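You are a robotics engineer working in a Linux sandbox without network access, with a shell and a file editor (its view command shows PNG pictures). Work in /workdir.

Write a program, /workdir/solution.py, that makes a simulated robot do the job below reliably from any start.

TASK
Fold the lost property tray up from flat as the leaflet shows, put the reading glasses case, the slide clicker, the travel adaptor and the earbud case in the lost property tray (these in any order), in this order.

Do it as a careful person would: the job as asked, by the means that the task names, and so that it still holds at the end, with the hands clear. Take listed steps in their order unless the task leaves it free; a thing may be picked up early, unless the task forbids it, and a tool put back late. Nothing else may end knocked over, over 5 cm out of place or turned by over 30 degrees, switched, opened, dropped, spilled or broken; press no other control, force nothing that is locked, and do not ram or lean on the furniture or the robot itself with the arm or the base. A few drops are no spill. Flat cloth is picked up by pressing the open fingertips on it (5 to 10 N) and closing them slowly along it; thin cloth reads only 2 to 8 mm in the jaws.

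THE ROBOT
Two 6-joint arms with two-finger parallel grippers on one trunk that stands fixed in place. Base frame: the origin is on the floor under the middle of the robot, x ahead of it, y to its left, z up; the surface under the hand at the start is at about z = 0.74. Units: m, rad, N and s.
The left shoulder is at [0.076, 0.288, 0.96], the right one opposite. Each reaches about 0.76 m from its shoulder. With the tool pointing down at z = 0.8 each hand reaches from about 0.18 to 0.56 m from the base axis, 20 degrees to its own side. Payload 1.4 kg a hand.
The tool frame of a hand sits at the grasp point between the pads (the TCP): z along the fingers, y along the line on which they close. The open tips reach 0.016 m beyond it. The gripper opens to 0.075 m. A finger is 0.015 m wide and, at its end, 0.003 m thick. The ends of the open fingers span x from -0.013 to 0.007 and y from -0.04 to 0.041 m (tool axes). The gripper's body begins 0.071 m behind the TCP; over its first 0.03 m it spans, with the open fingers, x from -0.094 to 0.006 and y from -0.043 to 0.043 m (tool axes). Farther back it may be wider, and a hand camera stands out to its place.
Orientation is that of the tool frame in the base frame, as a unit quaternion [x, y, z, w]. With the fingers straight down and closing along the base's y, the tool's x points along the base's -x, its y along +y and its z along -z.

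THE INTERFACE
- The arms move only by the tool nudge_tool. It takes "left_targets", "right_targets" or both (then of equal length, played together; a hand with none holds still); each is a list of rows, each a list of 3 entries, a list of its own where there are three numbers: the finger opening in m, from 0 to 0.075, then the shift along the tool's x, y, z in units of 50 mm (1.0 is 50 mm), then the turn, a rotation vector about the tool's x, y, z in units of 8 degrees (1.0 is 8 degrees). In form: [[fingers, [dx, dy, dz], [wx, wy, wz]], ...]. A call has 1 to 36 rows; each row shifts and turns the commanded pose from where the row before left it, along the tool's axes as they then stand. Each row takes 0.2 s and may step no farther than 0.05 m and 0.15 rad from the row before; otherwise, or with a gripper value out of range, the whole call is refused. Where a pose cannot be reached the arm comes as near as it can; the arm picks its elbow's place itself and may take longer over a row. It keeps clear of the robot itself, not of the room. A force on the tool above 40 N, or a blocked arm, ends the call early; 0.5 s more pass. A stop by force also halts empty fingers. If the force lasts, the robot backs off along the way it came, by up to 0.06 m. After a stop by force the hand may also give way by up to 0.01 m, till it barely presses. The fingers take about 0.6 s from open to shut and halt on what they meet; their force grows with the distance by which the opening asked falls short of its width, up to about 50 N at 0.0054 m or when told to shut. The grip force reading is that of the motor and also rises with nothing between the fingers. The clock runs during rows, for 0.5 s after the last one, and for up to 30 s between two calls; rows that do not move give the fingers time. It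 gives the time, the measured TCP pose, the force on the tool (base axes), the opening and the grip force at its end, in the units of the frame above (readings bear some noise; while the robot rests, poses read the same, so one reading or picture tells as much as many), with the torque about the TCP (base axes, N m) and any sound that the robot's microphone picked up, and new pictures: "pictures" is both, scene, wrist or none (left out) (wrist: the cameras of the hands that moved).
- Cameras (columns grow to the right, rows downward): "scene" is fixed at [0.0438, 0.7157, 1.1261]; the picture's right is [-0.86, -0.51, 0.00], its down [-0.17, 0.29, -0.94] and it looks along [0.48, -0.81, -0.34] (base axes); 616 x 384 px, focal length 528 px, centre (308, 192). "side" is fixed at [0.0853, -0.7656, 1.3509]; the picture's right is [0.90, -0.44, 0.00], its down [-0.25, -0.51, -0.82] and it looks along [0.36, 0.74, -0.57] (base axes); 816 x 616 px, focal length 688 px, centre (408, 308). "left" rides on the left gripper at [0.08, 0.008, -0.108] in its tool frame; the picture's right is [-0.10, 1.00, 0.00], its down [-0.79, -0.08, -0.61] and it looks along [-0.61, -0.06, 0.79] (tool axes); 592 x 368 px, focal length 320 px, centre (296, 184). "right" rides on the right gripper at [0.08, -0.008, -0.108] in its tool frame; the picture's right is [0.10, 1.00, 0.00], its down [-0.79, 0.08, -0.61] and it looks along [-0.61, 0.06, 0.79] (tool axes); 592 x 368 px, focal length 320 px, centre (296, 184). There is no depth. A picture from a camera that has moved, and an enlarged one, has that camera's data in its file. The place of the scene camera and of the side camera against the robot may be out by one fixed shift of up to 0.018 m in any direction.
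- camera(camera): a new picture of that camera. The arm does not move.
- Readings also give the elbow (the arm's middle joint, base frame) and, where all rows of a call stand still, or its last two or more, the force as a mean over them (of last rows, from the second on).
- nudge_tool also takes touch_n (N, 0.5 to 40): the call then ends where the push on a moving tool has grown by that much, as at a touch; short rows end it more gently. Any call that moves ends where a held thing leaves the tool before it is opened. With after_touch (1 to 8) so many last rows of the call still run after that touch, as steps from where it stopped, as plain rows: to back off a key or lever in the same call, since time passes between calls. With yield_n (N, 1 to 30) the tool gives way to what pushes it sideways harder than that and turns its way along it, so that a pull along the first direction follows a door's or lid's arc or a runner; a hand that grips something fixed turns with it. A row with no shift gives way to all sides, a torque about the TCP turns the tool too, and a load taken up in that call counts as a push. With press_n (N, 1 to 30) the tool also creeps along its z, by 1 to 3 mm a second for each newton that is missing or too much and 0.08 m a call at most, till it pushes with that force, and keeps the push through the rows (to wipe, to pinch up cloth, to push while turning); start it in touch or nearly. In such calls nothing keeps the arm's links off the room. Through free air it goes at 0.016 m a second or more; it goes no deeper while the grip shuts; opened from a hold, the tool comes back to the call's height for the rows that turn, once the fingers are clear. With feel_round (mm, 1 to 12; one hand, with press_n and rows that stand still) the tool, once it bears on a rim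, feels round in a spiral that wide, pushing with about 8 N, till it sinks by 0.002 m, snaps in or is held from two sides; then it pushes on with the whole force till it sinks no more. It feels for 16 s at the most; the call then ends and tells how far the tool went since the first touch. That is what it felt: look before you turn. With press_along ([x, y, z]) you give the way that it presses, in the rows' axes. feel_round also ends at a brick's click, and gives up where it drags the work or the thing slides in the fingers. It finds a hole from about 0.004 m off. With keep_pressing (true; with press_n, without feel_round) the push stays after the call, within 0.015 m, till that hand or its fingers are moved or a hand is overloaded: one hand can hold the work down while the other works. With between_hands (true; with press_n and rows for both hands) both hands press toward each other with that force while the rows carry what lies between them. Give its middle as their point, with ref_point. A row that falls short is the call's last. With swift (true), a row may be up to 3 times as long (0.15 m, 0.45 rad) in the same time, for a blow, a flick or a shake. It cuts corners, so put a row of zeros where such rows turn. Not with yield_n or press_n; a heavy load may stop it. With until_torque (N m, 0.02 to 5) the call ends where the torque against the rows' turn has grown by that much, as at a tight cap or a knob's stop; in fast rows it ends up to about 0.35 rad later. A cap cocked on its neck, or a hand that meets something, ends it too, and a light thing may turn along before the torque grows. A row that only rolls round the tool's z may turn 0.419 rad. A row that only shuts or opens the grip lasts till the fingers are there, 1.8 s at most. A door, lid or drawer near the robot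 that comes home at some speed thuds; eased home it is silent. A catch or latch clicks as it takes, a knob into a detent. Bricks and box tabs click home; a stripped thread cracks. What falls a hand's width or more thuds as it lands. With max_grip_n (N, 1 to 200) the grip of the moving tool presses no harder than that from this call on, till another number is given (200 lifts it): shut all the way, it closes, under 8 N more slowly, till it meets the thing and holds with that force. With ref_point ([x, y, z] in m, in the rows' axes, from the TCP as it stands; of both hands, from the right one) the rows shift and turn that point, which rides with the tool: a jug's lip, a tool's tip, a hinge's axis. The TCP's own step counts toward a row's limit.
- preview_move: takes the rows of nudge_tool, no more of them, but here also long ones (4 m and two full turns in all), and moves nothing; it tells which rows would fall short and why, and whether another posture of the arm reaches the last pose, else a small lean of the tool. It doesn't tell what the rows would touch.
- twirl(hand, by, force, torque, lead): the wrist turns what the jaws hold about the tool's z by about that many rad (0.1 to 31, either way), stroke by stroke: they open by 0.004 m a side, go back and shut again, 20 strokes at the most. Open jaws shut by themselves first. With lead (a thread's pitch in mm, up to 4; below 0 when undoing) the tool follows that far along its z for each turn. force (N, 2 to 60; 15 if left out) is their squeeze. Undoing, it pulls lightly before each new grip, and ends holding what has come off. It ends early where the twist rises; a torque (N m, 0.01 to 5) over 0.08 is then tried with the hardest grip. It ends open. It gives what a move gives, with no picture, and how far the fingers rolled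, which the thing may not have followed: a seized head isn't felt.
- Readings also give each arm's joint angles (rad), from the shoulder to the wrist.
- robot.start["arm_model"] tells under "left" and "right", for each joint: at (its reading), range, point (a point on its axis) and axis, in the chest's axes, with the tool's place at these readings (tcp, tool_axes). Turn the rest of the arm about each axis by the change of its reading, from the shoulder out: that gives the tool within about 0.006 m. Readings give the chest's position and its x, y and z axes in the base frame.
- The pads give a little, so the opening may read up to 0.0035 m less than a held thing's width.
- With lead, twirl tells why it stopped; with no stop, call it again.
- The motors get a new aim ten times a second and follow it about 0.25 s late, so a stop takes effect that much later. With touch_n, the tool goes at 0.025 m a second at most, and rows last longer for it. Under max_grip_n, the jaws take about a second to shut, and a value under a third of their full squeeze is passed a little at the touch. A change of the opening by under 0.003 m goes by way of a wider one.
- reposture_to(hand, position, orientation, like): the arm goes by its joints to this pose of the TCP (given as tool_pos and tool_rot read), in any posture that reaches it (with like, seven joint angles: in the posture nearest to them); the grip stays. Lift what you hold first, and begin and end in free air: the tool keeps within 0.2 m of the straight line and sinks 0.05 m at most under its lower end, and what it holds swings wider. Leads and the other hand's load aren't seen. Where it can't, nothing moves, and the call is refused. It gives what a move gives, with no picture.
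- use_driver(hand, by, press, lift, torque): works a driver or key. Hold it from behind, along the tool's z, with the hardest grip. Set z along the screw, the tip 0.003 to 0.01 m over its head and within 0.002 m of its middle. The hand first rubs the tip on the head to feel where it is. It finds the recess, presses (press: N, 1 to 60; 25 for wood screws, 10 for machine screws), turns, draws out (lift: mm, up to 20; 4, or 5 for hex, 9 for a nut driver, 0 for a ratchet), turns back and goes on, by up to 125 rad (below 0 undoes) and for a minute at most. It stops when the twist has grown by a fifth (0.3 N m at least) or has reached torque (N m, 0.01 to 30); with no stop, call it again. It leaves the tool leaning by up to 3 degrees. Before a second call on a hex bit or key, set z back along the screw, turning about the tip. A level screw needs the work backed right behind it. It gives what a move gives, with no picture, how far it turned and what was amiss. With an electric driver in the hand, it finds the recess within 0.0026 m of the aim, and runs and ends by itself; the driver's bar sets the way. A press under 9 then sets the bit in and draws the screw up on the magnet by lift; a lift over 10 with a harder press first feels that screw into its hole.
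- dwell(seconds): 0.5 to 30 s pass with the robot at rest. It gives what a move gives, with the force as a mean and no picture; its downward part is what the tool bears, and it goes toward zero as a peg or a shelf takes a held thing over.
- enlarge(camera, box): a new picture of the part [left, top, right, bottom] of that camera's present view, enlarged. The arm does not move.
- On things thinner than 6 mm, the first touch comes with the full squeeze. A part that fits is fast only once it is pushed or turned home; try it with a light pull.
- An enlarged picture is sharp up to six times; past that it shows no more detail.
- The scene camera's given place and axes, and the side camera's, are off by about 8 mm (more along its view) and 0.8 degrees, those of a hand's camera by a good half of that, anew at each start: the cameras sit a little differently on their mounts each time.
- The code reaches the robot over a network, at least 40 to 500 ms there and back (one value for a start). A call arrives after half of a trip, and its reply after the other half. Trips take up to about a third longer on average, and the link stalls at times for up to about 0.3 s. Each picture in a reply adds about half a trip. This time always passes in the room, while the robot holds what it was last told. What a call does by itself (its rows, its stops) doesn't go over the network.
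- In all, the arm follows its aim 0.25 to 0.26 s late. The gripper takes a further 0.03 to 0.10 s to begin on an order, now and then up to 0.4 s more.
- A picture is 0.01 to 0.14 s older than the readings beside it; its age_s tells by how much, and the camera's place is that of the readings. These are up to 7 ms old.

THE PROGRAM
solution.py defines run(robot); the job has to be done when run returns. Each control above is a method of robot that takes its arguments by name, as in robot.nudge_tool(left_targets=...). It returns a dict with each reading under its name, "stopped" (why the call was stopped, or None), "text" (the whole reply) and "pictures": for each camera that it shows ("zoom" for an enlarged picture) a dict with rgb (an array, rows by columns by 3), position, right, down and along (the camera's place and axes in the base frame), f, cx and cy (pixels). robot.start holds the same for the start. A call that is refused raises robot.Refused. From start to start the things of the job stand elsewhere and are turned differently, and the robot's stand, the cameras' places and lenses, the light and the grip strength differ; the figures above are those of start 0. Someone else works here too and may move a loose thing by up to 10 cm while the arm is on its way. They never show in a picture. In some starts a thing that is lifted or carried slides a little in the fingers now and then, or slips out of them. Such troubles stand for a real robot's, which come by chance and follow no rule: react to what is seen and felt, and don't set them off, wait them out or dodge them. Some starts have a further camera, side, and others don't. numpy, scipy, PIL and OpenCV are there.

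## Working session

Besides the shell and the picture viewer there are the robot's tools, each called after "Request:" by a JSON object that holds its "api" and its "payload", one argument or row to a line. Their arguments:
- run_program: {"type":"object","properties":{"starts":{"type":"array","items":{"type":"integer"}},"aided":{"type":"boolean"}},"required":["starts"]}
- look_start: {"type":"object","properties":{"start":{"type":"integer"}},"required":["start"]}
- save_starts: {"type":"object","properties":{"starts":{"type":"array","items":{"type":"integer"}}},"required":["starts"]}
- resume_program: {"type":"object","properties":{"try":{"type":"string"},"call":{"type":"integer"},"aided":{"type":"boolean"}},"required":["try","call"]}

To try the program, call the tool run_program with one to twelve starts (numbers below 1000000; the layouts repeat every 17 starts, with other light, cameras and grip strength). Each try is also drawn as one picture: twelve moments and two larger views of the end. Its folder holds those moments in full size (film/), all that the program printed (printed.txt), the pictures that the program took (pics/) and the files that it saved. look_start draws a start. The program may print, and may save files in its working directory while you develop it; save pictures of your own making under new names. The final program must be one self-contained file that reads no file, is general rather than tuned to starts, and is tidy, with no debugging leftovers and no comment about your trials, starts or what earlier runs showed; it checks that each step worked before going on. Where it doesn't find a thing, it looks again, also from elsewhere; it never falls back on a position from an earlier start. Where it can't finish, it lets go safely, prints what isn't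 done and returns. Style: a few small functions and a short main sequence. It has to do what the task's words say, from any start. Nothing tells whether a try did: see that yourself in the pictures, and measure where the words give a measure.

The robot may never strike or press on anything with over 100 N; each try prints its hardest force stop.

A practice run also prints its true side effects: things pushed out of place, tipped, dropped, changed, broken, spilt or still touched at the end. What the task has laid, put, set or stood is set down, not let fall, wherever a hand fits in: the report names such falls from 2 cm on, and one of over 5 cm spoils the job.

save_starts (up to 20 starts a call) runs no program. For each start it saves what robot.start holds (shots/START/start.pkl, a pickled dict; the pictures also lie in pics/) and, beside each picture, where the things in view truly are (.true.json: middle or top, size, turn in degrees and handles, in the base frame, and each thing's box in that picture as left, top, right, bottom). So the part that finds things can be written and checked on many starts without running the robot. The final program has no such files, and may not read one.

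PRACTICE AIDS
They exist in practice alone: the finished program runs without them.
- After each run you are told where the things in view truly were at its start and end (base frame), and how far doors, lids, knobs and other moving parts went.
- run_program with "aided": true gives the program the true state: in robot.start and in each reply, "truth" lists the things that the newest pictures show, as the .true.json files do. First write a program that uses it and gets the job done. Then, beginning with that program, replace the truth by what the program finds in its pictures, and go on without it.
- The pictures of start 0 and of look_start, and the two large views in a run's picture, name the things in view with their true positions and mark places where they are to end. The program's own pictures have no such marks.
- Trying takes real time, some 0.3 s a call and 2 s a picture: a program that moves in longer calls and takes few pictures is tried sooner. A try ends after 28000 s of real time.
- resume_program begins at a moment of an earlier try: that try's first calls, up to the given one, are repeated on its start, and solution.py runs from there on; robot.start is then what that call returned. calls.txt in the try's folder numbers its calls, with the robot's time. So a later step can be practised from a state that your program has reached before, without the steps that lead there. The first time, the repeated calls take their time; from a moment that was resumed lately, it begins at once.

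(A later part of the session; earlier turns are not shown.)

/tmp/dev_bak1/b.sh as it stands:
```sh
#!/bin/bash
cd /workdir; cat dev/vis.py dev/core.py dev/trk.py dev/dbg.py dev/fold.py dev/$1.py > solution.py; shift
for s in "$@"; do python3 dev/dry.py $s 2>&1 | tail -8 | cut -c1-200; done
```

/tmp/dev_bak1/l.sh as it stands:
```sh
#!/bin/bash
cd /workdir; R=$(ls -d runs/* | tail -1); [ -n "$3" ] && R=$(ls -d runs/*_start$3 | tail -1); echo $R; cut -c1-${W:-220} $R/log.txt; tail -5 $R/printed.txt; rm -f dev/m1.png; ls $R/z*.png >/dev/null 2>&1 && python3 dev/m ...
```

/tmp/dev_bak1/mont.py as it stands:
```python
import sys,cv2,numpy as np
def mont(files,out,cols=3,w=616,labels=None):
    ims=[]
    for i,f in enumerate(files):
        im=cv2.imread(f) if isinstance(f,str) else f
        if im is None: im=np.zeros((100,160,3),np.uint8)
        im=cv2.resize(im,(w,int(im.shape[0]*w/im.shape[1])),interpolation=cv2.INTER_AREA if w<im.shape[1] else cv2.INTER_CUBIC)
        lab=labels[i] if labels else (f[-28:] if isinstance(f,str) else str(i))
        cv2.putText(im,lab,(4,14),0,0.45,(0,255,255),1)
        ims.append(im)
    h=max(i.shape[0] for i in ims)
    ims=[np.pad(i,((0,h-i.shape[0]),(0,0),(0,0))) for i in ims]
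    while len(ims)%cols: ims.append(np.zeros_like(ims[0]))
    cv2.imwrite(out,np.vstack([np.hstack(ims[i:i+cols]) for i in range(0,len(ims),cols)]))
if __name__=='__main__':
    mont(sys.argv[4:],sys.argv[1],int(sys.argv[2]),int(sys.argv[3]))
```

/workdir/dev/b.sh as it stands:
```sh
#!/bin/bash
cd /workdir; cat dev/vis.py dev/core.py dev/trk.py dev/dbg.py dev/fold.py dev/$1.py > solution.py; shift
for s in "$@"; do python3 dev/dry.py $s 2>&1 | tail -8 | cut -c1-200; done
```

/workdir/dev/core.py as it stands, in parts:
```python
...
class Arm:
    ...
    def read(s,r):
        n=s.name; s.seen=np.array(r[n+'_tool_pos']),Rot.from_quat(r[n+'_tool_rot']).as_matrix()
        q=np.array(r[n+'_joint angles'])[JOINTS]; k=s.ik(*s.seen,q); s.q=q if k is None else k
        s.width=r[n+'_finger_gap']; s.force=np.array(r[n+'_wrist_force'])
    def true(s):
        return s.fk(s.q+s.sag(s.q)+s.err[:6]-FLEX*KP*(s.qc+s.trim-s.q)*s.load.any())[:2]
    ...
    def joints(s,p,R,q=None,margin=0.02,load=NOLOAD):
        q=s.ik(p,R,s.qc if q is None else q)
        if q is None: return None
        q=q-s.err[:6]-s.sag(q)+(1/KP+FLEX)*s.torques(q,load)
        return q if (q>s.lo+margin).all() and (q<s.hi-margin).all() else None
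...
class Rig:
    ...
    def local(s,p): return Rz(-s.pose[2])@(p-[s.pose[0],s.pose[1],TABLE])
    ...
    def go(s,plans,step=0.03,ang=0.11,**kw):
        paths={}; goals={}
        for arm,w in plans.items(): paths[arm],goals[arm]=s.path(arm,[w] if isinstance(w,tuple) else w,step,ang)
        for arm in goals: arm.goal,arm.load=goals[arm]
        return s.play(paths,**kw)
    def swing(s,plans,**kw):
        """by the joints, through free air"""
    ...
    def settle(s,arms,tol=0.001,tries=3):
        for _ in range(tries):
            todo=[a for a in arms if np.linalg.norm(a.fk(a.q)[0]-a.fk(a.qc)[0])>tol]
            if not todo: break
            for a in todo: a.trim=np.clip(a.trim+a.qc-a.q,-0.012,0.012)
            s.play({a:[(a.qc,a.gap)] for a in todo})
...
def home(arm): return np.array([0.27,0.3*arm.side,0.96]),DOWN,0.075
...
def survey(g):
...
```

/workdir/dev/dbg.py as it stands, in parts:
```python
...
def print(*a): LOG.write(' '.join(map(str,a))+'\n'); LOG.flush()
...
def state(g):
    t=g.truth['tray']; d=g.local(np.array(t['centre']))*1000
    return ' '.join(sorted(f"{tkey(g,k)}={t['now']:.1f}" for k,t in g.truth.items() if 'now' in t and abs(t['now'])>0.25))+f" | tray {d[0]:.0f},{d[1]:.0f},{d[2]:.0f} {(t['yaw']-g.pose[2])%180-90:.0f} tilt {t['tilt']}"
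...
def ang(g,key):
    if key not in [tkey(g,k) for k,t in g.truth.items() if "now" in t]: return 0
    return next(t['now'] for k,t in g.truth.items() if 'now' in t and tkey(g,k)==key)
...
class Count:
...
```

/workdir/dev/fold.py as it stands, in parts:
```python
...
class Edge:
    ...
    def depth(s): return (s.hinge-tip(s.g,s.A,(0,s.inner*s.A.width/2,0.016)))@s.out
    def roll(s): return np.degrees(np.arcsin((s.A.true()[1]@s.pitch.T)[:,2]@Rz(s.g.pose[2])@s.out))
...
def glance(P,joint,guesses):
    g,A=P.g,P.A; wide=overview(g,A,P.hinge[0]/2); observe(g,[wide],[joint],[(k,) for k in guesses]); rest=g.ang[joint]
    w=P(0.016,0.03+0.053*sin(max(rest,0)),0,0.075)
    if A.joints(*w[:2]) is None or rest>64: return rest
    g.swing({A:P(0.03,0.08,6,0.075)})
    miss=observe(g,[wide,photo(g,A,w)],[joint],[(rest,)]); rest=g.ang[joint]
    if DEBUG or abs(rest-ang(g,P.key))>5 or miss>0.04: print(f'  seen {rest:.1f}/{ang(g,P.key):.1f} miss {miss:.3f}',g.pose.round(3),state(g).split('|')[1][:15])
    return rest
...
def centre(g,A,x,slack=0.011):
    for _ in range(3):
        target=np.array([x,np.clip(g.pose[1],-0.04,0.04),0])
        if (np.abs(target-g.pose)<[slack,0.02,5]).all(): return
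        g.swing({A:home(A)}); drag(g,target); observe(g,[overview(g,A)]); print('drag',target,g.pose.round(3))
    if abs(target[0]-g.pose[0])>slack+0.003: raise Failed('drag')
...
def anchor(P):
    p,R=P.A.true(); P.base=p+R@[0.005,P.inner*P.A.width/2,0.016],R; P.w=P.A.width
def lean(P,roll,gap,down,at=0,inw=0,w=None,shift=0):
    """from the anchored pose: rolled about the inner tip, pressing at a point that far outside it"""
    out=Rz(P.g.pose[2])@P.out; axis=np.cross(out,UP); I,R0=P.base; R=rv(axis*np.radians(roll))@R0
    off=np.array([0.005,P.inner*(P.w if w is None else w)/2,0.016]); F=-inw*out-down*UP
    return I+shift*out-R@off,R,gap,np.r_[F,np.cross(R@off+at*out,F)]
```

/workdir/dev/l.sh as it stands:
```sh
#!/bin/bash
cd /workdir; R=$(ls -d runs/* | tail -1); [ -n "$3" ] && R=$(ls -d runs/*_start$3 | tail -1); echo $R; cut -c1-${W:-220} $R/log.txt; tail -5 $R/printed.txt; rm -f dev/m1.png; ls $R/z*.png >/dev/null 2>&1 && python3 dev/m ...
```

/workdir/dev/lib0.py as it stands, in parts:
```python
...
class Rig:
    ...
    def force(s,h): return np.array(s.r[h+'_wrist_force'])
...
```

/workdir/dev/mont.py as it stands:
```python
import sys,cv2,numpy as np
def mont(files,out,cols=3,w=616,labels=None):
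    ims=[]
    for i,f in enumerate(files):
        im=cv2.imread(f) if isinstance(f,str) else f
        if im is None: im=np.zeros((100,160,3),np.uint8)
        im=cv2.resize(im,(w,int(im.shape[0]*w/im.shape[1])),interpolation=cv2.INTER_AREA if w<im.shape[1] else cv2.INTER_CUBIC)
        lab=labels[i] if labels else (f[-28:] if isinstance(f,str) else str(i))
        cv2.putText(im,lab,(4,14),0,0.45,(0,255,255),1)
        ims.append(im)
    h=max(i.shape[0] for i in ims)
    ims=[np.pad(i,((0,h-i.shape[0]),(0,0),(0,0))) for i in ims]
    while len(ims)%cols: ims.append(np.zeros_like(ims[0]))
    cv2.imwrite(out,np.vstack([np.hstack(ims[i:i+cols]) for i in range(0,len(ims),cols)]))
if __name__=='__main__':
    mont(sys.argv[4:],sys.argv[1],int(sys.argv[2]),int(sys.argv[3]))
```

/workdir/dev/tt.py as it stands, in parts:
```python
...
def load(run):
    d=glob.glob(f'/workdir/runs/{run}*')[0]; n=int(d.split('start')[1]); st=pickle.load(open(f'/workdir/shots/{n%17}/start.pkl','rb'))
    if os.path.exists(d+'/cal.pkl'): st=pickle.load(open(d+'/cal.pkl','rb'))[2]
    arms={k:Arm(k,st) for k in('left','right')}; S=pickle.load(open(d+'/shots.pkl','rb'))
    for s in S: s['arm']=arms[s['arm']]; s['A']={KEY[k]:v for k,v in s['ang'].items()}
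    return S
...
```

```bash
cd /workdir; dev/l.sh
```

```text
runs/053_start11
CAL [ 0.3703  0.0133 17.8652] 1492 1634 0.21 [2, 2]
drag [0.385  0.0133 0.    ] [0.381 0.011 7.214]
drag [0.385 0.011 0.   ] [0.384 0.011 2.195]
13 0.008 25 0 | 0.1,-2.4,2.2,54,0 0.1,-2.2,1.3,50,13 3.0,0.5,3.1,50,12 7.4,5.2,2.7,50,12 11.1,9.3,2.2,50,12 0.1,12.4,-7.9,30,0
13 0.024 25 0 | 0.0,-2.6,1.9,54,0 0.1,-2.6,2.5,44,14 2.8,0.3,2.7,44,14
8 0.008 25 0 | 0.0,-2.5,1.8,54,0 0.0,-2.4,1.5,50,5 -0.0,0.6,-1.2,42,5
left hand cannot reach [0.519 0.102 0.805]
left hand cannot reach [0.533 0.097 0.764]
drag [0.385 0.011 0.   ] [0.396 0.017 2.381]
20 0.024 28 0 | 0.0,-2.4,1.7,55,0 0.2,-2.3,2.0,47,20 3.6,1.2,2.4,47,19 7.3,4.8,2.6,47,19 11.5,9.4,2.1,46,19 15.1,13.2,1.6,46,19 w15.1,13.2,1.6,46,18
13 0.008 25 1 | 0.9,-2.5,3.0,55,0 1.1,-2.4,2.9,49,14 14.9,13.2,0.6,49,13 w14.9,13.2,0.7,48,13
left hand cannot reach [0.533 0.108 0.757]
drag [0.385  0.0161 0.    ] [0.392 0.037 5.006]
drag [0.385  0.0367 0.    ] [0.391 0.037 4.691]
30 0.024 30 0 | 1.4,-3.4,3.2,55,0 0.9,-3.4,7.2,38,29 2.5,-0.6,2.2,38,27
STOP the force on the tool  trial:629 [[-10, 4, 2], [1, 0, 0]] row 3 (left 
5 0.02 15 0 | 1.1,-2.3,3.1,55,0 1.2,-2.7,4.5,45,6 3.1,0.3,3.4,45,6 1.4,4.0,-0.1,29,0
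```

```bash
cd /workdir; cat > dev/e31.py <<'E'
def trial(P,grip,seat,N,pre):
    g,A=P.g,P.A; d=0.011; r0=-4
    def B():
        return f"{ang(g,P.key):.1f},{P.roll():.1f},{A.width*1e3:.1f},{g.r[A.name+'_grip_force']:.0f}"
    g.go({A:P(d,0.02,r0,0.075)},max_grip_n=200,hold=1); g.settle([A]); g.go({A:P(d,0.009,r0,0.075)})
    g.go({A:P(d,0.004,r0,0.075,down=12,M=-0.35)}); anchor(P); L=[]
    g.go({A:lean(P,0,0.075,20,0.034)}); anchor(P)
    g.go({A:[lean(P,0,w,22,0.026,shift=min((0.075-w)/4,0.005)) for w in np.linspace(0.069,pre,4)]},hold=1); anchor(P); L.append(B())
    g.go({A:lean(P,0,A.gap,N,seat+0.002)}); anchor(P)
    g.go({A:lean(P,0,0,N,seat)},hold=3,max_grip_n=grip); anchor(P); L.append(B()); r=16
    w=lean(P,r,0,N-r/4,-0.005-0.0002*r,1,w=A.width)
    g.go({A:w},ang=0.1,hold=1,max_grip_n=grip+r/100); L.append(B())
    while grip>5 and ang(g,P.key)>8:
        grip-=2; g.go({A:w},hold=1,max_grip_n=grip); L.append(f"{grip}:{ang(g,P.key):.0f},{g.r[A.name+'_grip_force']:.0f}")
    anchor(P); g.go({A:lean(P,-r*0.6,0.075,N-10,w=0.07)},ang=0.13,hold=1,max_grip_n=200); anchor(P)
    g.go({A:lean(P,-r*0.4,0.075,4)}); anchor(P); g.go({A:(A.goal[0]+[0,0,0.05],A.goal[1],0.075)})
    return L
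def run(robot):
    g=Rig(Count(robot)); survey(g); L,R=g.arms; A=L
    for pitch,grip,seat,N in((0,20,0.008,30),(0,16,0.008,30),(0,25,0.008,30),(-20,20,0.008,30),(20,20,0.008,30),(0,20,0.014,30),(-35,20,0.008,30),(20,16,0.008,30),(0,20,0.008,22)):
        P=Edge(g,A,(0.0765,0.095),(1,0),'F',pitch)
        try:
            centre(g,A,0.368,0.013); glance(P,('wall',1),(0,)); print(pitch,grip,seat,N,'|',*trial(P,grip,seat,N,0.0548))
        except (Unreachable,Failed) as e: print(pitch,e); g.go({A:(A.true()[0]+[-0.01,0,0.05],A.true()[1],0.075)}); g.swing({A:home(A)})
E
dev/b.sh e31
```

```text
(no output)
```

Request:
{"api": "run_program", "payload": {
  "starts": [11],
  "aided": true
}}

```text
start 11: the program ran to its end; ended at 366 s after 229 calls; force stops 2, the hardest at 40 N; side effects: none; picture: runs/054_start11/film.png
truly, at the start (base frame, m): lost property tray middle [0.368, 0.009, 0.741], turned -74.0 degrees; reading glasses case middle [0.391, 0.394, 0.756], turned -175.0 degrees; lost property tray inside top [0.372, 0.01, 0.743], turned -74.0 degrees; slide clicker middle [0.329, -0.398, 0.75], turned -16.0 degrees; travel adaptor middle [0.238, -0.315, 0.759], turned 21.0 degrees; earbud case middle [0.224, 0.302, 0.752], turned 58.0 degrees; lost property tray right front ear middle [0.314, -0.168, 0.741], turned to 0.0 degrees (shut 90.0, open 0.0); lost property tray front wall middle [0.269, -0.02, 0.741], turned to 0.0 degrees (shut 90.0, open 0.0); lost property tray right outer wall middle [0.411, -0.135, 0.741], turned to 0.0 degrees (shut 90.0, open 0.0); lost property tray left outer wall middle [0.326, 0.153, 0.741], turned to 0.0 degrees (shut 90.0, open 0.0); lost property tray left wall top middle [0.317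, 0.182, 0.741], turned to 0.0 degrees (shut 90.0, open 0.0); lost property tray right wall top middle [0.419, -0.163, 0.741], turned to 0.0 degrees (shut 90.0, open 0.0); lost property tray left inner wall middle [0.309, 0.21, 0.741], turned to 0.0 degrees (shut 90.0, open 0.0); lost property tray left front ear middle [0.227, 0.128, 0.741], turned to 0.0 degrees (shut 90.0, open 0.0); lost property tray right inner wall middle [0.427, -0.191, 0.741], turned to 0.0 degrees (shut 90.0, open 0.0); lost property tray left back ear middle [0.422, 0.186, 0.741], turned to 0.0 degrees (shut 90.0, open 0.0)
truly, at the end (base frame, m): lost property tray middle [0.387, 0.014, 0.741], turned -94.0 degrees; reading glasses case middle [0.391, 0.394, 0.756], turned -175.0 degrees; lost property tray inside top [0.391, 0.014, 0.743], turned -94.0 degrees; slide clicker middle [0.329, -0.398, 0.75], turned -16.0 degrees; travel adaptor middle [0.238, -0.315, 0.759], turned 21.0 degrees; earbud case middle [0.224, 0.302, 0.752], turned 58.0 degrees; lost property tray left back ear middle [0.501, 0.16, 0.743], turned to 1.1 degrees (shut 90.0, open 0.0); lost property tray back wall middle [0.49, 0.006, 0.742], turned to 1.5 degrees (shut 90.0, open 0.0); lost property tray left outer wall middle [0.399, 0.164, 0.742], turned to 0.4 degrees (shut 90.0, open 0.0); lost property tray left wall top middle [0.401, 0.194, 0.742], turned to -0.0 degrees (shut 90.0, open 0.0); card tray leaflet middle [0.67, 0.136, 0.873], turned -80.0 degrees; lost property tray left inner wall middle [0.404, 0.223, 0.742], turned to -0.0 degrees (shut 90.0, open 0.0); lost property tray left front ear middle [0.298, 0.176, 0.742], turned to 0.0 degrees (shut 90.0, open 0.0); lost property tray front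 wall middle [0.284, 0.022, 0.742], turned to 0.1 degrees (shut 90.0, open 0.0); lost property tray right back ear middle [0.477, -0.148, 0.742], turned to 0.2 degrees (shut 90.0, open 0.0); lost property tray right inner wall middle [0.371, -0.194, 0.742], turned to -0.1 degrees (shut 90.0, open 0.0)
truly, parts that move: lost property tray right front ear turns from 90 (shut) to 0 (open) degrees: 0 at the start, 0 to 0.2 on the way, 0.1 at the end; lost property tray front wall turns from 90 (shut) to 0 (open) degrees: 0 at the start, 0 to 0.2 on the way, 0.1 at the end; lost property tray right outer wall turns from 90 (shut) to 0 (open) degrees: 0 at the start, 0 to 0.9 on the way, 0.3 at the end; lost property tray left outer wall turns from 90 (shut) to 0 (open) degrees: 0 at the start, 0 to 0.6 on the way, 0.4 at the end; lost property tray left wall top turns from 90 (shut) to 0 (open) degrees: 0 at the start, 0 to 0 on the way, -0 at the end; lost property tray right wall top turns from 90 (shut) to 0 (open) degrees: 0 at the start, -0.1 to 0 on the way, -0.1 at the end; lost property tray left inner wall turns from 90 (shut) to 0 (open) degrees: 0 at the start, 0 to 0 on the way, -0 at the end; lost property tray left front ear turns from 90 (shut) to 0 (open) degrees: 0 at the start, 0 to 0.1 on the way, 0 at the end
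```

```bash
cd /workdir; dev/l.sh
```

```text
runs/054_start11
CAL [ 0.3701  0.0133 17.9698] 1468 1634 0.2 [2, 2]
drag [0.368  0.0133 0.    ] [0.373 0.014 7.826]
drag [0.368  0.0143 0.    ] [0.373 0.014 5.454]
drag [0.368  0.0143 0.    ] [0.372 0.014 2.791]
0 20 0.008 30 | 0.1,-2.5,54.9,0 0.2,-3.0,44.9,17 0.2,10.5,0.0,22
STOP the force on the tool  trial:628 [[-1, 0, 2], [1, 0, 0]] row 3 (left 
0 16 0.008 30 | 0.0,-2.2,54.9,0 0.1,-3.2,46.8,14 0.2,11.3,22.6,0
0 25 0.008 30 | 0.1,-2.4,54.5,0 0.2,-2.8,49.4,25 15.1,13.1,49.4,25 23:15,26 21:15,20 19:15,21 17:15,21 15:15,16 13:15,16 11:15,11 9:15,11 7:15,11 5:1,0
drag [0.368  0.0138 0.    ] [ 0.38   0.019 -0.402]
STOP the force on the tool  trial:632 [[1, 0, 30], [1, 1, 0]] row 3 (left 
-20 20 0.008 30 | 1.7,-2.2,54.7,1 1.8,-3.2,50.5,0 1.7,10.7,16.9,0
20 left hand cannot reach [0.487 0.099 0.771]
drag [0.368 0.017 0.   ] [ 0.375  0.022 -0.389]
STOP the arm was blocked (h trial:632 [[4, -2, 32], [1, 1, 1]] row 4 (left 
0 left hand cannot reach [0.511 0.113 0.805]
STOP the arm was blocked (h trial:631 [[-7, 3, 27], [0, 0, 0]] row 2 (left 
STOP the arm was blocked (h trial:632 [[-2, 0, 3], [-1, 0, 0]] row 9 (left 
-35 20 0.008 30 | 1.6,-3.0,54.4,0 2.3,-4.9,37.0,0 1.1,10.5,0.0,32
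20 left hand cannot reach [0.477 0.096 0.771]
0 20 0.008 22 | 1.9,-2.1,54.3,0 2.0,-2.2,49.4,19 14.6,12.6,49.0,20 18:15,19 16:15,19 14:15,16 12:15,16 10:15,11 8:15,10 6:1,0
```

```bash
cd /workdir; cat > dev/e31.py <<'E'
def trial(P,grip,seat,N,pre):
    g,A=P.g,P.A; d=0.011; r0=-4
    def B():
        return f"{ang(g,P.key):.1f},{P.roll():.1f},{A.width*1e3:.1f},{g.r[A.name+'_grip_force']:.0f}"
    g.go({A:P(d,0.02,r0,0.075)},max_grip_n=200,hold=1); g.settle([A]); g.go({A:P(d,0.009,r0,0.075)})
    g.go({A:P(d,0.004,r0,0.075,down=12,M=-0.35)}); anchor(P); L=[]
    g.go({A:lean(P,0,0.075,20,0.034)}); anchor(P)
    g.go({A:[lean(P,0,w,20,0.028,shift=min((0.075-w)/3,0.008)) for w in np.linspace(0.069,pre,5)]},hold=1); anchor(P); L.append(B())
    g.go({A:lean(P,0,A.gap,N,seat+0.002)}); anchor(P); L.append(B())
    gap,lim=(0,grip) if grip>1 else (grip,200)
    g.go({A:lean(P,0,gap,N,seat)},hold=3,max_grip_n=lim); anchor(P); L.append(B()); r=14
    w=lean(P,r,gap,N-r/4,-0.005-0.0002*r,1,w=A.width)
    g.go({A:w},ang=0.1,hold=1,max_grip_n=min(lim+r/100,200)); L.append(B())
    anchor(P); g.go({A:lean(P,-r*0.6,0.075,N-10,w=0.07)},ang=0.13,hold=1,max_grip_n=200); anchor(P)
    g.go({A:lean(P,-r*0.4,0.075,4)}); anchor(P); g.go({A:(A.goal[0]+[0,0,0.05],A.goal[1],0.075)})
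    return L
def run(robot):
    g=Rig(Count(robot)); survey(g); L,R=g.arms; A=L
    for grip,seat,N,pre in[(13,0.01,24,0.052),(13,0.01,24,0.0505),(18,0.01,24,0.0505),(0.048,0.01,24,0.0515),(0.047,0.01,24,0.052),(22,0.01,24,0.051),(7,0.01,24,0.051)]*2:
        P=Edge(g,A,(0.0765,0.095),(1,0),'F',0)
        try:
            centre(g,A,0.368,0.013); glance(P,('wall',1),(0,)); print(grip,pre,'|',*trial(P,grip,seat,N,pre))
        except (Unreachable,Failed) as e: print(e); g.go({A:(A.true()[0]+[-0.01,0,0.05],A.true()[1],0.075)}); g.swing({A:home(A)})
E
dev/b.sh e31
```

```text
(no output)
```

Request:
{"api": "run_program", "payload": {
  "starts": [11],
  "aided": true
}}

```text
start 11: the program ran to its end; ended at 529 s after 341 calls; force stops 5, the hardest at 40 N; side effects: none; picture: runs/055_start11/film.png
truly, at the start (base frame, m): lost property tray middle [0.368, 0.009, 0.741], turned -74.0 degrees; reading glasses case middle [0.391, 0.394, 0.756], turned -175.0 degrees; lost property tray inside top [0.372, 0.01, 0.743], turned -74.0 degrees; slide clicker middle [0.329, -0.398, 0.75], turned -16.0 degrees; travel adaptor middle [0.238, -0.315, 0.759], turned 21.0 degrees; earbud case middle [0.224, 0.302, 0.752], turned 58.0 degrees; lost property tray right front ear middle [0.314, -0.168, 0.741], turned to 0.0 degrees (shut 90.0, open 0.0); lost property tray front wall middle [0.269, -0.02, 0.741], turned to 0.0 degrees (shut 90.0, open 0.0); lost property tray right outer wall middle [0.411, -0.135, 0.741], turned to 0.0 degrees (shut 90.0, open 0.0); lost property tray left outer wall middle [0.326, 0.153, 0.741], turned to 0.0 degrees (shut 90.0, open 0.0); lost property tray left wall top middle [0.317, 0.182, 0.741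], turned to 0.0 degrees (shut 90.0, open 0.0); lost property tray right wall top middle [0.419, -0.163, 0.741], turned to 0.0 degrees (shut 90.0, open 0.0); lost property tray left inner wall middle [0.309, 0.21, 0.741], turned to 0.0 degrees (shut 90.0, open 0.0); lost property tray left front ear middle [0.227, 0.128, 0.741], turned to 0.0 degrees (shut 90.0, open 0.0); lost property tray right inner wall middle [0.427, -0.191, 0.741], turned to 0.0 degrees (shut 90.0, open 0.0); lost property tray left back ear middle [0.422, 0.186, 0.741], turned to 0.0 degrees (shut 90.0, open 0.0)
truly, at the end (base frame, m): lost property tray middle [0.388, 0.019, 0.741], turned -94.0 degrees; reading glasses case middle [0.391, 0.394, 0.756], turned -175.0 degrees; lost property tray inside top [0.392, 0.019, 0.743], turned -94.0 degrees; slide clicker middle [0.329, -0.398, 0.75], turned -16.0 degrees; travel adaptor middle [0.238, -0.315, 0.759], turned 21.0 degrees; earbud case middle [0.224, 0.302, 0.752], turned 58.0 degrees; lost property tray left front ear middle [0.298, 0.181, 0.742], turned to 0.1 degrees (shut 90.0, open 0.0); lost property tray left inner wall middle [0.404, 0.228, 0.742], turned to -0.0 degrees (shut 90.0, open 0.0); lost property tray left wall top middle [0.402, 0.199, 0.742], turned to -0.0 degrees (shut 90.0, open 0.0); lost property tray right inner wall middle [0.372, -0.189, 0.742], turned to -0.0 degrees (shut 90.0, open 0.0); lost property tray left outer wall middle [0.399, 0.169, 0.742], turned to 0.1 degrees (shut 90.0, open 0.0); lost property tray right front ear middle [0.275, -0.127, 0.742], turned to 0.1 degrees (shut 90.0, open 0.0); lost property tray right wall top middle [0.374, -0.16, 0.742], turned to -0.0 degrees (shut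 90.0, open 0.0); lost property tray right outer wall middle [0.376, -0.13, 0.742], turned to 0.1 degrees (shut 90.0, open 0.0); lost property tray left back ear middle [0.501, 0.166, 0.742], turned to 0.8 degrees (shut 90.0, open 0.0); lost property tray front wall middle [0.285, 0.027, 0.742], turned to 0.2 degrees (shut 90.0, open 0.0)
truly, parts that move: lost property tray right front ear turns from 90 (shut) to 0 (open) degrees: 0 at the start, 0 to 0.2 on the way, 0.1 at the end; lost property tray front wall turns from 90 (shut) to 0 (open) degrees: 0 at the start, 0 to 0.2 on the way, 0.2 at the end; lost property tray right outer wall turns from 90 (shut) to 0 (open) degrees: 0 at the start, 0 to 0.3 on the way, 0.1 at the end; lost property tray left outer wall turns from 90 (shut) to 0 (open) degrees: 0 at the start, 0 to 0.2 on the way, 0.1 at the end; lost property tray left wall top turns from 90 (shut) to 0 (open) degrees: 0 at the start, 0 to 0 on the way, -0 at the end; lost property tray right wall top turns from 90 (shut) to 0 (open) degrees: 0 at the start, 0 to 0 on the way, -0 at the end; lost property tray left inner wall turns from 90 (shut) to 0 (open) degrees: 0 at the start, 0 to 0 on the way, -0 at the end; lost property tray left front ear turns from 90 (shut) to 0 (open) degrees: 0 at the start, 0 to 0.2 on the way, 0.1 at the end
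```

```bash
cd /workdir; dev/l.sh
```

```text
runs/055_start11
CAL [ 0.3706  0.0135 18.0423] 1471 1636 0.21 [2, 2]
drag [0.368  0.0135 0.    ] [0.377 0.013 7.477]
drag [0.368  0.0127 0.    ] [0.375 0.014 6.22 ]
drag [0.368  0.0135 0.    ] [0.37  0.012 4.479]
13 0.052 | 0.1,-2.9,52.2,0 0.1,-3.1,51.6,0 0.0,-3.2,39.0,10 0.1,8.0,0.1,17
13 0.0505 | 0.0,-2.6,49.8,0 0.0,-2.6,49.7,0 0.0,-2.7,44.8,13 0.1,9.7,22.8,0
left hand cannot reach [0.515 0.109 0.753]
drag [0.368  0.0126 0.    ] [ 0.376  0.019 -0.563]
STOP the force on the tool  trial:628 [[2, -2, 2], [2, 0, 0]] row 2 (left 
0.048 0.0515 | 0.0,-2.8,50.7,0 0.0,-2.9,50.9,0 0.0,-2.6,48.2,1 0.0,11.2,47.5,0
0.047 0.052 | 0.0,-3.1,51.1,0 0.0,-3.0,51.1,0 -0.0,-2.7,46.9,0 0.0,10.5,46.6,0
left hand cannot reach [0.516 0.104 0.754]
STOP the force on the tool  trial:628 [[1, -2, 2], [0, 0, 0]] row 3 (left 
left hand cannot reach [0.519 0.102 0.78 ]
drag [0.368  0.0171 0.    ] [ 0.381  0.023 -1.544]
drag [0.368  0.0226 0.    ] [ 0.373  0.025 -1.062]
13 0.052 | 0.0,-2.7,51.1,0 0.0,-2.6,51.3,0 0.1,-2.5,46.3,11 0.1,10.1,23.1,0
STOP the force on the tool  trial:628 [[0, 0, 2], [2, 0, 0]] row 3 (left 
13 0.0505 | 0.0,-3.0,50.7,0 0.0,-3.0,50.4,0 0.1,-2.9,41.3,13 0.0,9.8,23.9,0
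STOP the force on the tool  trial:628 [[2, -2, 0], [1, 0, 1]] row 3 (left 
STOP the force on the tool  trial:635 [[4, -2, 24], [-1, 0, -1]] row 4 (left 
left hand cannot reach [0.508 0.104 0.754]
drag [0.368  0.0219 0.    ] [ 0.377  0.026 -1.097]
0.048 0.0515 | 0.1,-3.1,51.3,0 0.1,-2.9,51.2,0 0.1,-2.7,49.0,2 0.1,11.5,47.7,0
0.047 0.052 | 0.0,-2.7,51.7,0 0.0,-2.4,51.7,0 0.1,-2.5,47.3,4 0.1,11.4,46.3,0
22 0.051 | -0.0,-3.1,50.4,0 -0.0,-3.3,50.3,0 0.1,-3.2,40.4,19 0.1,9.7,19.2,0
left hand cannot reach [0.521 0.102 0.754]
```

```bash
cd /workdir; cat > dev/t10.py <<'E'
import pickle,sys
exec(open('dev/vis.py').read()); exec(open('dev/core.py').read()); exec(open('dev/fold.py').read())
st=pickle.load(open('shots/4/start.pkl','rb'))
class R: start=st
g=Rig(R); A=g.left
for Y in(0.095,):
 for ty in(-0.03,0.01,0.05):
  for pitch in(-30,-20,-10,0,10):
    P=Edge(g,A,(0.0765,Y),(1,0),'F',pitch); out=[]
    for roll in(-5,30,62):
        ok=[]
        for x in np.arange(0.28,0.48,0.005):
            g.pose=np.array([x,ty,0]); w=P(0.011 if roll<0 else 0,0.003,roll,0.075 if roll<0 else 0.05)
            q=A.joints(*w[:2],A.at,0.08)
            if q is not None: ok.append(round(x,3))
        out.append((float(min(ok)),float(max(ok))) if ok else None)
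    g.pose=np.array([0.375,ty,0]); w=P(0.011,0.003,-4,0.075); q=A.joints(*w[:2],A.at,-1)
    print(ty,pitch,out,None if q is None else np.degrees(q).round(),w[1][:,2].round(2),(w[0]+w[1]@[0.08,0,-0.108]-[0,0,0.74]).round(3))
E
python3 dev/t10.py
```

```text
-0.03 -30 [(0.28, 0.45), (0.28, 0.475), (0.34, 0.475)] [ 23.  53.  77.  38.  61. -63.] [-0.06 -0.5  -0.86] [0.483 0.192 0.07 ]
-0.03 -20 [(0.28, 0.43), (0.28, 0.475), (0.28, 0.475)] [ 27.  57.  69.  47.  70. -61.] [-0.07 -0.34 -0.94] [0.484 0.178 0.091]
-0.03 -10 [(0.28, 0.41), (0.28, 0.475), (0.28, 0.475)] [ 30.  62.  57.  57.  79. -59.] [-0.07 -0.17 -0.98] [0.486 0.16  0.109]
-0.03 0 [(0.28, 0.385), (0.28, 0.475), (0.28, 0.475)] [ 33.  71.  41.  69.  88. -57.] [-0.07  0.   -1.  ] [0.487 0.14  0.124]
-0.03 10 [(0.28, 0.355), (0.28, 0.475), (0.28, 0.475)] None [-0.07  0.17 -0.98] [0.487 0.117 0.135]
0.01 -30 [(0.28, 0.46), (0.28, 0.475), (0.37, 0.475)] [ 19.  51.  82.  39.  60. -68.] [-0.06 -0.5  -0.86] [0.483 0.232 0.07 ]
0.01 -20 [(0.28, 0.445), (0.28, 0.475), (0.315, 0.475)] [ 23.  53.  75.  45.  70. -66.] [-0.07 -0.34 -0.94] [0.484 0.218 0.091]
0.01 -10 [(0.28, 0.43), (0.28, 0.475), (0.28, 0.475)] [ 26.  57.  67.  53.  79. -63.] [-0.07 -0.17 -0.98] [0.486 0.2   0.109]
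0.01 0 [(0.28, 0.41), (0.28, 0.475), (0.28, 0.475)] [ 30.  63.  56.  62.  88. -61.] [-0.07  0.   -1.  ] [0.487 0.18  0.124]
0.01 10 [(0.28, 0.385), (0.28, 0.475), (0.28, 0.475)] [ 33.  73.  40.  74.  96. -57.] [-0.07  0.17 -0.98] [0.487 0.157 0.135]
0.05 -30 [(0.28, 0.465), (0.28, 0.475), (0.39, 0.475)] [ 14.  49.  85.  40.  60. -74.] [-0.06 -0.5  -0.86] [0.483 0.272 0.07 ]
0.05 -20 [(0.28, 0.455), (0.28, 0.475), (0.36, 0.475)] [ 18.  51.  80.  45.  70. -71.] [-0.07 -0.34 -0.94] [0.484 0.258 0.091]
0.05 -10 [(0.28, 0.445), (0.28, 0.475), (0.28, 0.475)] [ 22.  54.  74.  50.  79. -68.] [-0.07 -0.17 -0.98] [0.486 0.24  0.109]
0.05 0 [(0.28, 0.425), (0.28, 0.475), (0.28, 0.475)] [ 25.  58.  66.  57.  88. -65.] [-0.07  0.   -1.  ] [0.487 0.22  0.124]
0.05 10 [(0.28, 0.405), (0.28, 0.475), (0.28, 0.475)] [ 29.  65.  56.  66.  97. -61.] [-0.07  0.17 -0.98] [0.487 0.197 0.135]
```

```bash
cd /workdir; R=runs/055_start11; grep -n -i "stop" $R/calls.txt | head -5 | cut -c1-260; sed -n 60,84p $R/calls.txt | cut -c1-200; sed -n 626,628p $R/solution.py | cut -c1-160
```

```text
60 105.6 s nudge_tool
61 107.2 s nudge_tool
62 108.5 s nudge_tool
63 109.5 s nudge_tool
64 110.5 s nudge_tool
65 111.8 s nudge_tool
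66 113.0 s nudge_tool
67 115.0 s nudge_tool
68 116.0 s nudge_tool
69 117.7 s nudge_tool
70 120.5 s nudge_tool
71 121.9 s nudge_tool
72 123.4 s nudge_tool
73 124.6 s nudge_tool
74 127.0 s nudge_tool
75 129.1 s nudge_tool
76 130.7 s nudge_tool
77 132.1 s nudge_tool
78 133.0 s nudge_tool
79 134.2 s nudge_tool
80 135.2 s nudge_tool
81 136.2 s nudge_tool
82 137.5 s nudge_tool
83 138.7 s nudge_tool
84 140.7 s nudge_tool
        return f"{ang(g,P.key):.1f},{P.roll():.1f},{A.width*1e3:.1f},{g.r[A.name+'_grip_force']:.0f}"
    g.go({A:P(d,0.02,r0,0.075)},max_grip_n=200,hold=1); g.settle([A]); g.go({A:P(d,0.009,r0,0.075)})
    g.go({A:P(d,0.004,r0,0.075,down=12,M=-0.35)}); anchor(P); L=[]
```

```bash
cd /workdir; cat > dev/e31.py <<'E'
def trial(P,N,ask,trace=0):
    g,A=P.g,P.A; d=0.011; r0=-4; L=[]
    def B():
        return f"{ang(g,P.key):.1f},{P.roll():.1f},{A.width*1e3:.1f},{g.r[A.name+'_grip_force']:.0f}"
    def go(w,log=0,**kw):
        g.go({A:w},**kw); anchor(P)
        if log: L.append(B())
        if trace: print('    ',(g.local(P.base[0])*1e3-P.hinge*1e3).round(),B(),A.force.round(),((A.cmd[0]-A.seen[0])*1e3).round(),state(g).split('|')[1][:14])
    go(P(d,0.02,r0,0.075),max_grip_n=200,hold=1); g.settle([A]); go(P(d,0.009,r0,0.075))
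    go(P(d,0.004,r0,0.075,down=12,M=-0.35))
    go(lean(P,0,0.075,20,0.034))
    go([lean(P,0,w,22,0.024,shift=min((0.075-w)/4,0.004)) for w in np.linspace(0.069,0.058,3)],1,hold=1)
    go(lean(P,0,A.gap,N,0.011))
    go([lean(P,0,w,N,0.01) for w in np.linspace(0.058,ask,4)[1:]],1,hold=3); r=14
    go(lean(P,r,ask,N-r/4,-0.005-0.0002*r,1,w=A.width),1,ang=0.1,hold=1)
    go(lean(P,-r*0.6,0.075,N-10,w=0.07),ang=0.13,hold=1)
    go(lean(P,-r*0.4,0.075,4)); go((A.goal[0]+[0,0,0.05],A.true()[1],0.075))
    return L
def run(robot):
    g=Rig(Count(robot)); survey(g); L,R=g.arms; A=L
    for i,(pitch,N,ask) in enumerate([(-15,24,0.048),(0,24,0.048),(-15,24,0.047),(-15,18,0.048),(-15,24,0.0485),(-25,24,0.048)]*2):
        P=Edge(g,A,(0.0765,0.095),(1,0),'F',pitch)
        try:
            centre(g,A,0.372,0.018); glance(P,('wall',1),(0,)); print(pitch,N,ask,'|',*trial(P,N,ask,i<2))
        except (Unreachable,Failed) as e: print(e); g.go({A:(A.true()[0]+[-0.01,0,0.05],A.true()[1],0.075)}); g.swing({A:home(A)})
E
dev/b.sh e31
```

```text
(no output)
```

Request:
{"api": "run_program", "payload": {
  "starts": [11],
  "aided": true
}}

```text
start 11: the program ran to its end; ended at 396 s after 260 calls; force stops 1, the hardest at 40 N; side effects: none; picture: runs/056_start11/film.png
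truly, at the start (base frame, m): lost property tray middle [0.368, 0.009, 0.741], turned -74.0 degrees; reading glasses case middle [0.391, 0.394, 0.756], turned -175.0 degrees; lost property tray inside top [0.372, 0.01, 0.743], turned -74.0 degrees; slide clicker middle [0.329, -0.398, 0.75], turned -16.0 degrees; travel adaptor middle [0.238, -0.315, 0.759], turned 21.0 degrees; earbud case middle [0.224, 0.302, 0.752], turned 58.0 degrees; lost property tray right front ear middle [0.314, -0.168, 0.741], turned to 0.0 degrees (shut 90.0, open 0.0); lost property tray front wall middle [0.269, -0.02, 0.741], turned to 0.0 degrees (shut 90.0, open 0.0); lost property tray right outer wall middle [0.411, -0.135, 0.741], turned to 0.0 degrees (shut 90.0, open 0.0); lost property tray left outer wall middle [0.326, 0.153, 0.741], turned to 0.0 degrees (shut 90.0, open 0.0); lost property tray left wall top middle [0.317, 0.182, 0.741], turned to 0.0 degrees (shut 90.0, open 0.0); lost property tray right wall top middle [0.419, -0.163, 0.741], turned to 0.0 degrees (shut 90.0, open 0.0); lost property tray left inner wall middle [0.309, 0.21, 0.741], turned to 0.0 degrees (shut 90.0, open 0.0); lost property tray left front ear middle [0.227, 0.128, 0.741], turned to 0.0 degrees (shut 90.0, open 0.0); lost property tray right inner wall middle [0.427, -0.191, 0.741], turned to 0.0 degrees (shut 90.0, open 0.0); lost property tray left back ear middle [0.422, 0.186, 0.741], turned to 0.0 degrees (shut 90.0, open 0.0)
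truly, at the end (base frame, m): lost property tray middle [0.386, 0.021, 0.741], turned -95.0 degrees; reading glasses case middle [0.391, 0.394, 0.756], turned -175.0 degrees; lost property tray inside top [0.39, 0.021, 0.743], turned -95.0 degrees; slide clicker middle [0.329, -0.398, 0.75], turned -16.0 degrees; travel adaptor middle [0.238, -0.315, 0.759], turned 21.0 degrees; earbud case middle [0.224, 0.302, 0.752], turned 58.0 degrees; lost property tray left back ear middle [0.501, 0.166, 0.742], turned to 0.4 degrees (shut 90.0, open 0.0); lost property tray back wall middle [0.489, 0.012, 0.742], turned to 0.1 degrees (shut 90.0, open 0.0); lost property tray left outer wall middle [0.4, 0.17, 0.742], turned to 0.3 degrees (shut 90.0, open 0.0); card tray leaflet middle [0.67, 0.136, 0.873], turned -80.0 degrees; lost property tray left wall top middle [0.402, 0.2, 0.742], turned to -0.0 degrees (shut 90.0, open 0.0); lost property tray left inner wall middle [0.405, 0.229, 0.742], turned to -0.0 degrees (shut 90.0, open 0.0); lost property tray left front ear middle [0.299, 0.184, 0.742], turned to 0.1 degrees (shut 90.0, open 0.0); lost property tray front wall middle [0.284, 0.03, 0.742], turned to 0.1 degrees (shut 90.0, open 0.0); lost property tray right back ear middle [0.474, -0.142, 0.742], turned to 0.3 degrees (shut 90.0, open 0.0); lost property tray right inner wall middle [0.368, -0.187, 0.742], turned to -0.0 degrees (shut 90.0, open 0.0)
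truly, parts that move: lost property tray right front ear turns from 90 (shut) to 0 (open) degrees: 0 at the start, 0 to 0.2 on the way, 0.1 at the end; lost property tray front wall turns from 90 (shut) to 0 (open) degrees: 0 at the start, 0 to 0.1 on the way, 0.1 at the end; lost property tray right outer wall turns from 90 (shut) to 0 (open) degrees: 0 at the start, 0 to 0.4 on the way, 0.2 at the end; lost property tray left outer wall turns from 90 (shut) to 0 (open) degrees: 0 at the start, 0 to 0.3 on the way, 0.3 at the end; lost property tray left wall top turns from 90 (shut) to 0 (open) degrees: 0 at the start, 0 to 0 on the way, -0 at the end; lost property tray right wall top turns from 90 (shut) to 0 (open) degrees: 0 at the start, -0.1 to 0 on the way, -0.1 at the end; lost property tray left inner wall turns from 90 (shut) to 0 (open) degrees: 0 at the start, 0 to 0 on the way, -0 at the end; lost property tray left front ear turns from 90 (shut) to 0 (open) degrees: 0 at the start, 0 to 0.1 on the way, 0.1 at the end
```

```bash
cd /workdir; dev/l.sh
```

```text
runs/056_start11
CAL [ 0.3704  0.0134 18.0884] 1472 1648 0.2 [2, 2]
drag [0.372  0.0134 0.    ] [0.376 0.015 8.336]
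drag [0.372  0.0145 0.    ] [0.375 0.016 5.732]
drag [0.372  0.0161 0.    ] [0.375 0.016 4.59 ]
     [-11.  -1.  23.] 0.1,-3.6,75.2,0 [-4.  2.  0.] [ 0.  1. -3.]  tray -2,-2,1 
     [-11.   1.  11.] 0.1,-4.3,75.2,0 [-0.  0.  1.] [ 0.  1. -4.]  tray -2,-2,1 
     [-13.   2.   6.] 0.1,-4.6,74.8,0 [-4.  1. 13.] [-18.  11. -39.]  tray -2,-2,1 
     [-11.   1.   7.] 0.1,-4.2,74.6,0 [-1. -1. 22.] [-38.  21. -59.]  tray -2,-2,1 
     [5. 2. 4.] 0.1,-2.8,57.6,0 [-6.  1. 23.] [-38.  21. -63.]  tray -2,-2,1 
     [6. 2. 4.] 0.1,-2.3,57.5,0 [-6.  0. 26.] [-39.  23. -70.]  tray -2,-2,1 
     [11.  2.  4.] 0.1,-2.4,48.5,4 [-2.  0. 24.] [-39.  22. -70.]  tray 1,-2,2 -
     [ 9. -0.  4.] 0.2,10.3,47.3,0 [ 2. -1. 23.] [-63.  29. -61.]  tray 1,-2,2 -
     [10.  3.  3.] 0.1,2.8,74.8,0 [-0.  0. 14.] [-24.  12. -43.]  tray 1,-2,2 -
     [9. 4. 2.] 0.1,-3.1,74.9,0 [-2.  1.  7.] [ -2.   3. -13.]  tray 1,-2,1 -
     [ 7.  4. 49.] 0.1,-4.0,75.1,0 [-2. -1. -2.] [3. 0. 3.]  tray 1,-2,1 -
-15 24 0.048 | 0.1,-2.8,57.6,0 0.1,-2.4,48.5,4 0.2,10.3,47.3,0
     [-11.  -1.  22.] 0.1,-3.6,75.1,0 [-3.  1. -1.] [-0.  1. -2.]  tray -2,-3,1 
     [-11.  -1.  13.] 0.1,-4.0,75.1,0 [-0.  1.  2.] [-0.  2. -4.]  tray -2,-3,1 
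     [-13.   1.   5.] 0.1,-4.5,74.6,0 [ 6. -4. 14.] [-11.   1. -38.]  tray -2,-3,1 
     [-12.   2.   7.] 0.1,-4.4,74.6,0 [-8.  4. 21.] [-25.   2. -63.]  tray -2,-3,1 
     [5. 2. 4.] 0.1,-2.7,57.4,0 [-4.  1. 21.] [-26.   2. -66.]  tray -2,-3,1 
     [5. 2. 4.] 0.1,-2.2,57.1,0 [-8.  2. 24.] [-26.   3. -74.]  tray -2,-3,1 
     [8. 1. 4.] 0.1,-2.5,48.1,2 [-1. -1. 24.] [-25.   3. -74.]  tray 0,-2,2 -
     [ 9. -3.  4.] 0.1,11.1,47.3,0 [ 2.  0. 21.] [-50.  14. -62.]  tray 0,-2,2 -
     [7. 1. 2.] 0.1,3.4,74.6,0 [-2.  1. 14.] [-15.   1. -42.]  tray 0,-2,2 -
     [6. 1. 1.] 0.1,-2.2,74.7,0 [-3.  1.  2.] [ -1.   0. -11.]  tray 0,-2,1 -
     [ 6.  3. 48.] 0.1,-2.8,74.7,0 [-2.  1. -2.] [ 1. -1.  4.]  tray 0,-2,1 -
0 24 0.048 | 0.1,-2.7,57.4,0 0.1,-2.5,48.1,2 0.1,11.1,47.3,0
-15 24 0.047 | 0.2,-2.5,57.8,0 0.1,-2.1,49.5,11 0.1,10.9,46.9,0
-15 18 0.048 | 0.1,-2.4,58.0,0 0.0,-2.5,49.0,5 0.0,10.9,47.6,0
-15 24 0.0485 | 0.1,-2.6,57.3,0 0.0,-2.3,49.1,4 0.1,10.5,48.0,0
-25 24 0.048 | 0.1,-2.6,57.5,0 0.1,-2.6,48.9,6 0.1,10.6,47.7,0
-15 24 0.048 | 0.1,-2.6,57.5,0 0.0,-2.5,48.0,2 0.1,10.4,47.2,0
0 24 0.048 | 0.1,-3.1,58.2,0 0.1,-2.6,48.1,4 0.1,10.4,47.3,0
drag [0.372  0.0196 0.    ] [ 0.378  0.026 -0.39 ]
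-15 24 0.047 | 0.2,-3.0,57.9,0 0.0,-2.2,48.2,4 0.0,10.5,46.6,0
-15 18 0.048 | 0.1,-2.3,58.3,0 0.6,-1.8,49.7,11 0.0,12.2,47.3,0
STOP the force on the tool  trial:632 [[-6, 2, 2], [0, 0, 0]] row 3 (left 
-15 24 0.0485 | 0.1,-2.2,57.7,0 0.1,-2.4,51.4,12 13.0,11.1,50.8,10
-25 24 0.048 | 0.1,-2.5,58.0,0 0.2,-2.2,49.7,10 0.1,11.7,47.4,0
```

```bash
cd /workdir; python3 - <<'E'
s=open('dev/e31.py').read()
a=s.index("    go(P(d,0.02"); b=s.index("    go(lean(P,r,ask")
s=s[:a]+'''    d=0.007; w0=0.069
    go(P(d,0.02,r0,w0),max_grip_n=200,hold=1); g.settle([A]); go(P(d,0.008,r0,w0))
    go(P(d,0.004,r0,w0,down=8,M=-0.25),step=0.01)
    go(lean(P,0,w0,N,at+0.006),1)
    go([lean(P,0,w,N,at*w/0.06,w=w) for w in np.linspace(w0,ask,7)[1:]],1,hold=3); r=14
'''+s[b:]
s=s.replace("def trial(P,N,ask,","def trial(P,N,ask,at,").replace("{A.width*1e3:.1f},","{A.width*1e3:.1f},x{-P.depth()*1e3:.0f},")
s=s.replace("(pitch,N,ask) in enumerate([(-15,24,0.048),(0,24,0.048),(-15,24,0.047),(-15,18,0.048),(-15,24,0.0485),(-25,24,0.048)]*2)","(pitch,N,ask,at) in enumerate([(-15,24,0.048,0.012),(-15,24,0.048,0.006),(-15,24,0.048,0.018),(0,24,0.048,0.012),(-15,18,0.049,0.012),(-15,24,0.047,0.012)]*2)")
s=s.replace("print(pitch,N,ask,'|',*trial(P,N,ask,i<2))","print(pitch,N,ask,at,'|',*trial(P,N,ask,at,i<1))")
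open('dev/e31.py','w').write(s)
E
dev/b.sh e31
```

```text
(no output)
```

Request:
{"api": "run_program", "payload": {
  "starts": [11],
  "aided": true
}}

```text
start 11: the program ran to its end; ended at 324 s after 203 calls; force stops 2, the hardest at 40 N; side effects: none; picture: runs/057_start11/film.png
truly, at the start (base frame, m): lost property tray middle [0.368, 0.009, 0.741], turned -74.0 degrees; reading glasses case middle [0.391, 0.394, 0.756], turned -175.0 degrees; lost property tray inside top [0.372, 0.01, 0.743], turned -74.0 degrees; slide clicker middle [0.329, -0.398, 0.75], turned -16.0 degrees; travel adaptor middle [0.238, -0.315, 0.759], turned 21.0 degrees; earbud case middle [0.224, 0.302, 0.752], turned 58.0 degrees; lost property tray right front ear middle [0.314, -0.168, 0.741], turned to 0.0 degrees (shut 90.0, open 0.0); lost property tray front wall middle [0.269, -0.02, 0.741], turned to 0.0 degrees (shut 90.0, open 0.0); lost property tray right outer wall middle [0.411, -0.135, 0.741], turned to 0.0 degrees (shut 90.0, open 0.0); lost property tray left outer wall middle [0.326, 0.153, 0.741], turned to 0.0 degrees (shut 90.0, open 0.0); lost property tray left wall top middle [0.317, 0.182, 0.741], turned to 0.0 degrees (shut 90.0, open 0.0); lost property tray right wall top middle [0.419, -0.163, 0.741], turned to 0.0 degrees (shut 90.0, open 0.0); lost property tray left inner wall middle [0.309, 0.21, 0.741], turned to 0.0 degrees (shut 90.0, open 0.0); lost property tray left front ear middle [0.227, 0.128, 0.741], turned to 0.0 degrees (shut 90.0, open 0.0); lost property tray right inner wall middle [0.427, -0.191, 0.741], turned to 0.0 degrees (shut 90.0, open 0.0); lost property tray left back ear middle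 [0.422, 0.186, 0.741], turned to 0.0 degrees (shut 90.0, open 0.0)
truly, at the end (base frame, m): lost property tray middle [0.384, 0.009, 0.741], turned -92.0 degrees; reading glasses case middle [0.391, 0.394, 0.756], turned -175.0 degrees; lost property tray inside top [0.388, 0.009, 0.743], turned -92.0 degrees; slide clicker middle [0.329, -0.398, 0.75], turned -16.0 degrees; travel adaptor middle [0.238, -0.315, 0.759], turned 21.0 degrees; earbud case middle [0.224, 0.302, 0.752], turned 58.0 degrees; lost property tray left back ear middle [0.49, 0.161, 0.742], turned to 0.5 degrees (shut 90.0, open 0.0); lost property tray back wall middle [0.487, 0.007, 0.742], turned to 0.2 degrees (shut 90.0, open 0.0); lost property tray left outer wall middle [0.388, 0.159, 0.742], turned to 0.4 degrees (shut 90.0, open 0.0); lost property tray left wall top middle [0.389, 0.189, 0.742], turned to -0.0 degrees (shut 90.0, open 0.0); card tray leaflet middle [0.67, 0.136, 0.873], turned -80.0 degrees; lost property tray left inner wall middle [0.389, 0.219, 0.742], turned to -0.1 degrees (shut 90.0, open 0.0); lost property tray left front ear middle [0.286, 0.166, 0.742], turned to 0.2 degrees (shut 90.0, open 0.0); lost property tray front wall middle [0.281, 0.012, 0.742], turned to 0.1 degrees (shut 90.0, open 0.0); lost property tray right back ear middle [0.482, -0.147, 0.742], turned to 0.3 degrees (shut 90.0, open 0.0); lost property tray right inner wall middle [0.378, -0.2, 0.742], turned to -0.0 degrees (shut 90.0, open 0.0)
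truly, parts that move: lost property tray right front ear turns from 90 (shut) to 0 (open) degrees: 0 at the start, 0 to 0.1 on the way, 0.1 at the end; lost property tray front wall turns from 90 (shut) to 0 (open) degrees: 0 at the start, 0 to 0.1 on the way, 0.1 at the end; lost property tray right outer wall turns from 90 (shut) to 0 (open) degrees: 0 at the start, 0 to 0.3 on the way, 0.3 at the end; lost property tray left outer wall turns from 90 (shut) to 0 (open) degrees: 0 at the start, 0 to 0.6 on the way, 0.4 at the end; lost property tray left wall top turns from 90 (shut) to 0 (open) degrees: 0 at the start, 0 to 0 on the way, -0 at the end; lost property tray right wall top turns from 90 (shut) to 0 (open) degrees: 0 at the start, 0 to 0 on the way, -0 at the end; lost property tray left inner wall turns from 90 (shut) to 0 (open) degrees: 0 at the start, -0.1 to 0 on the way, -0.1 at the end; lost property tray left front ear turns from 90 (shut) to 0 (open) degrees: 0 at the start, 0 to 0.2 on the way, 0.2 at the end
```

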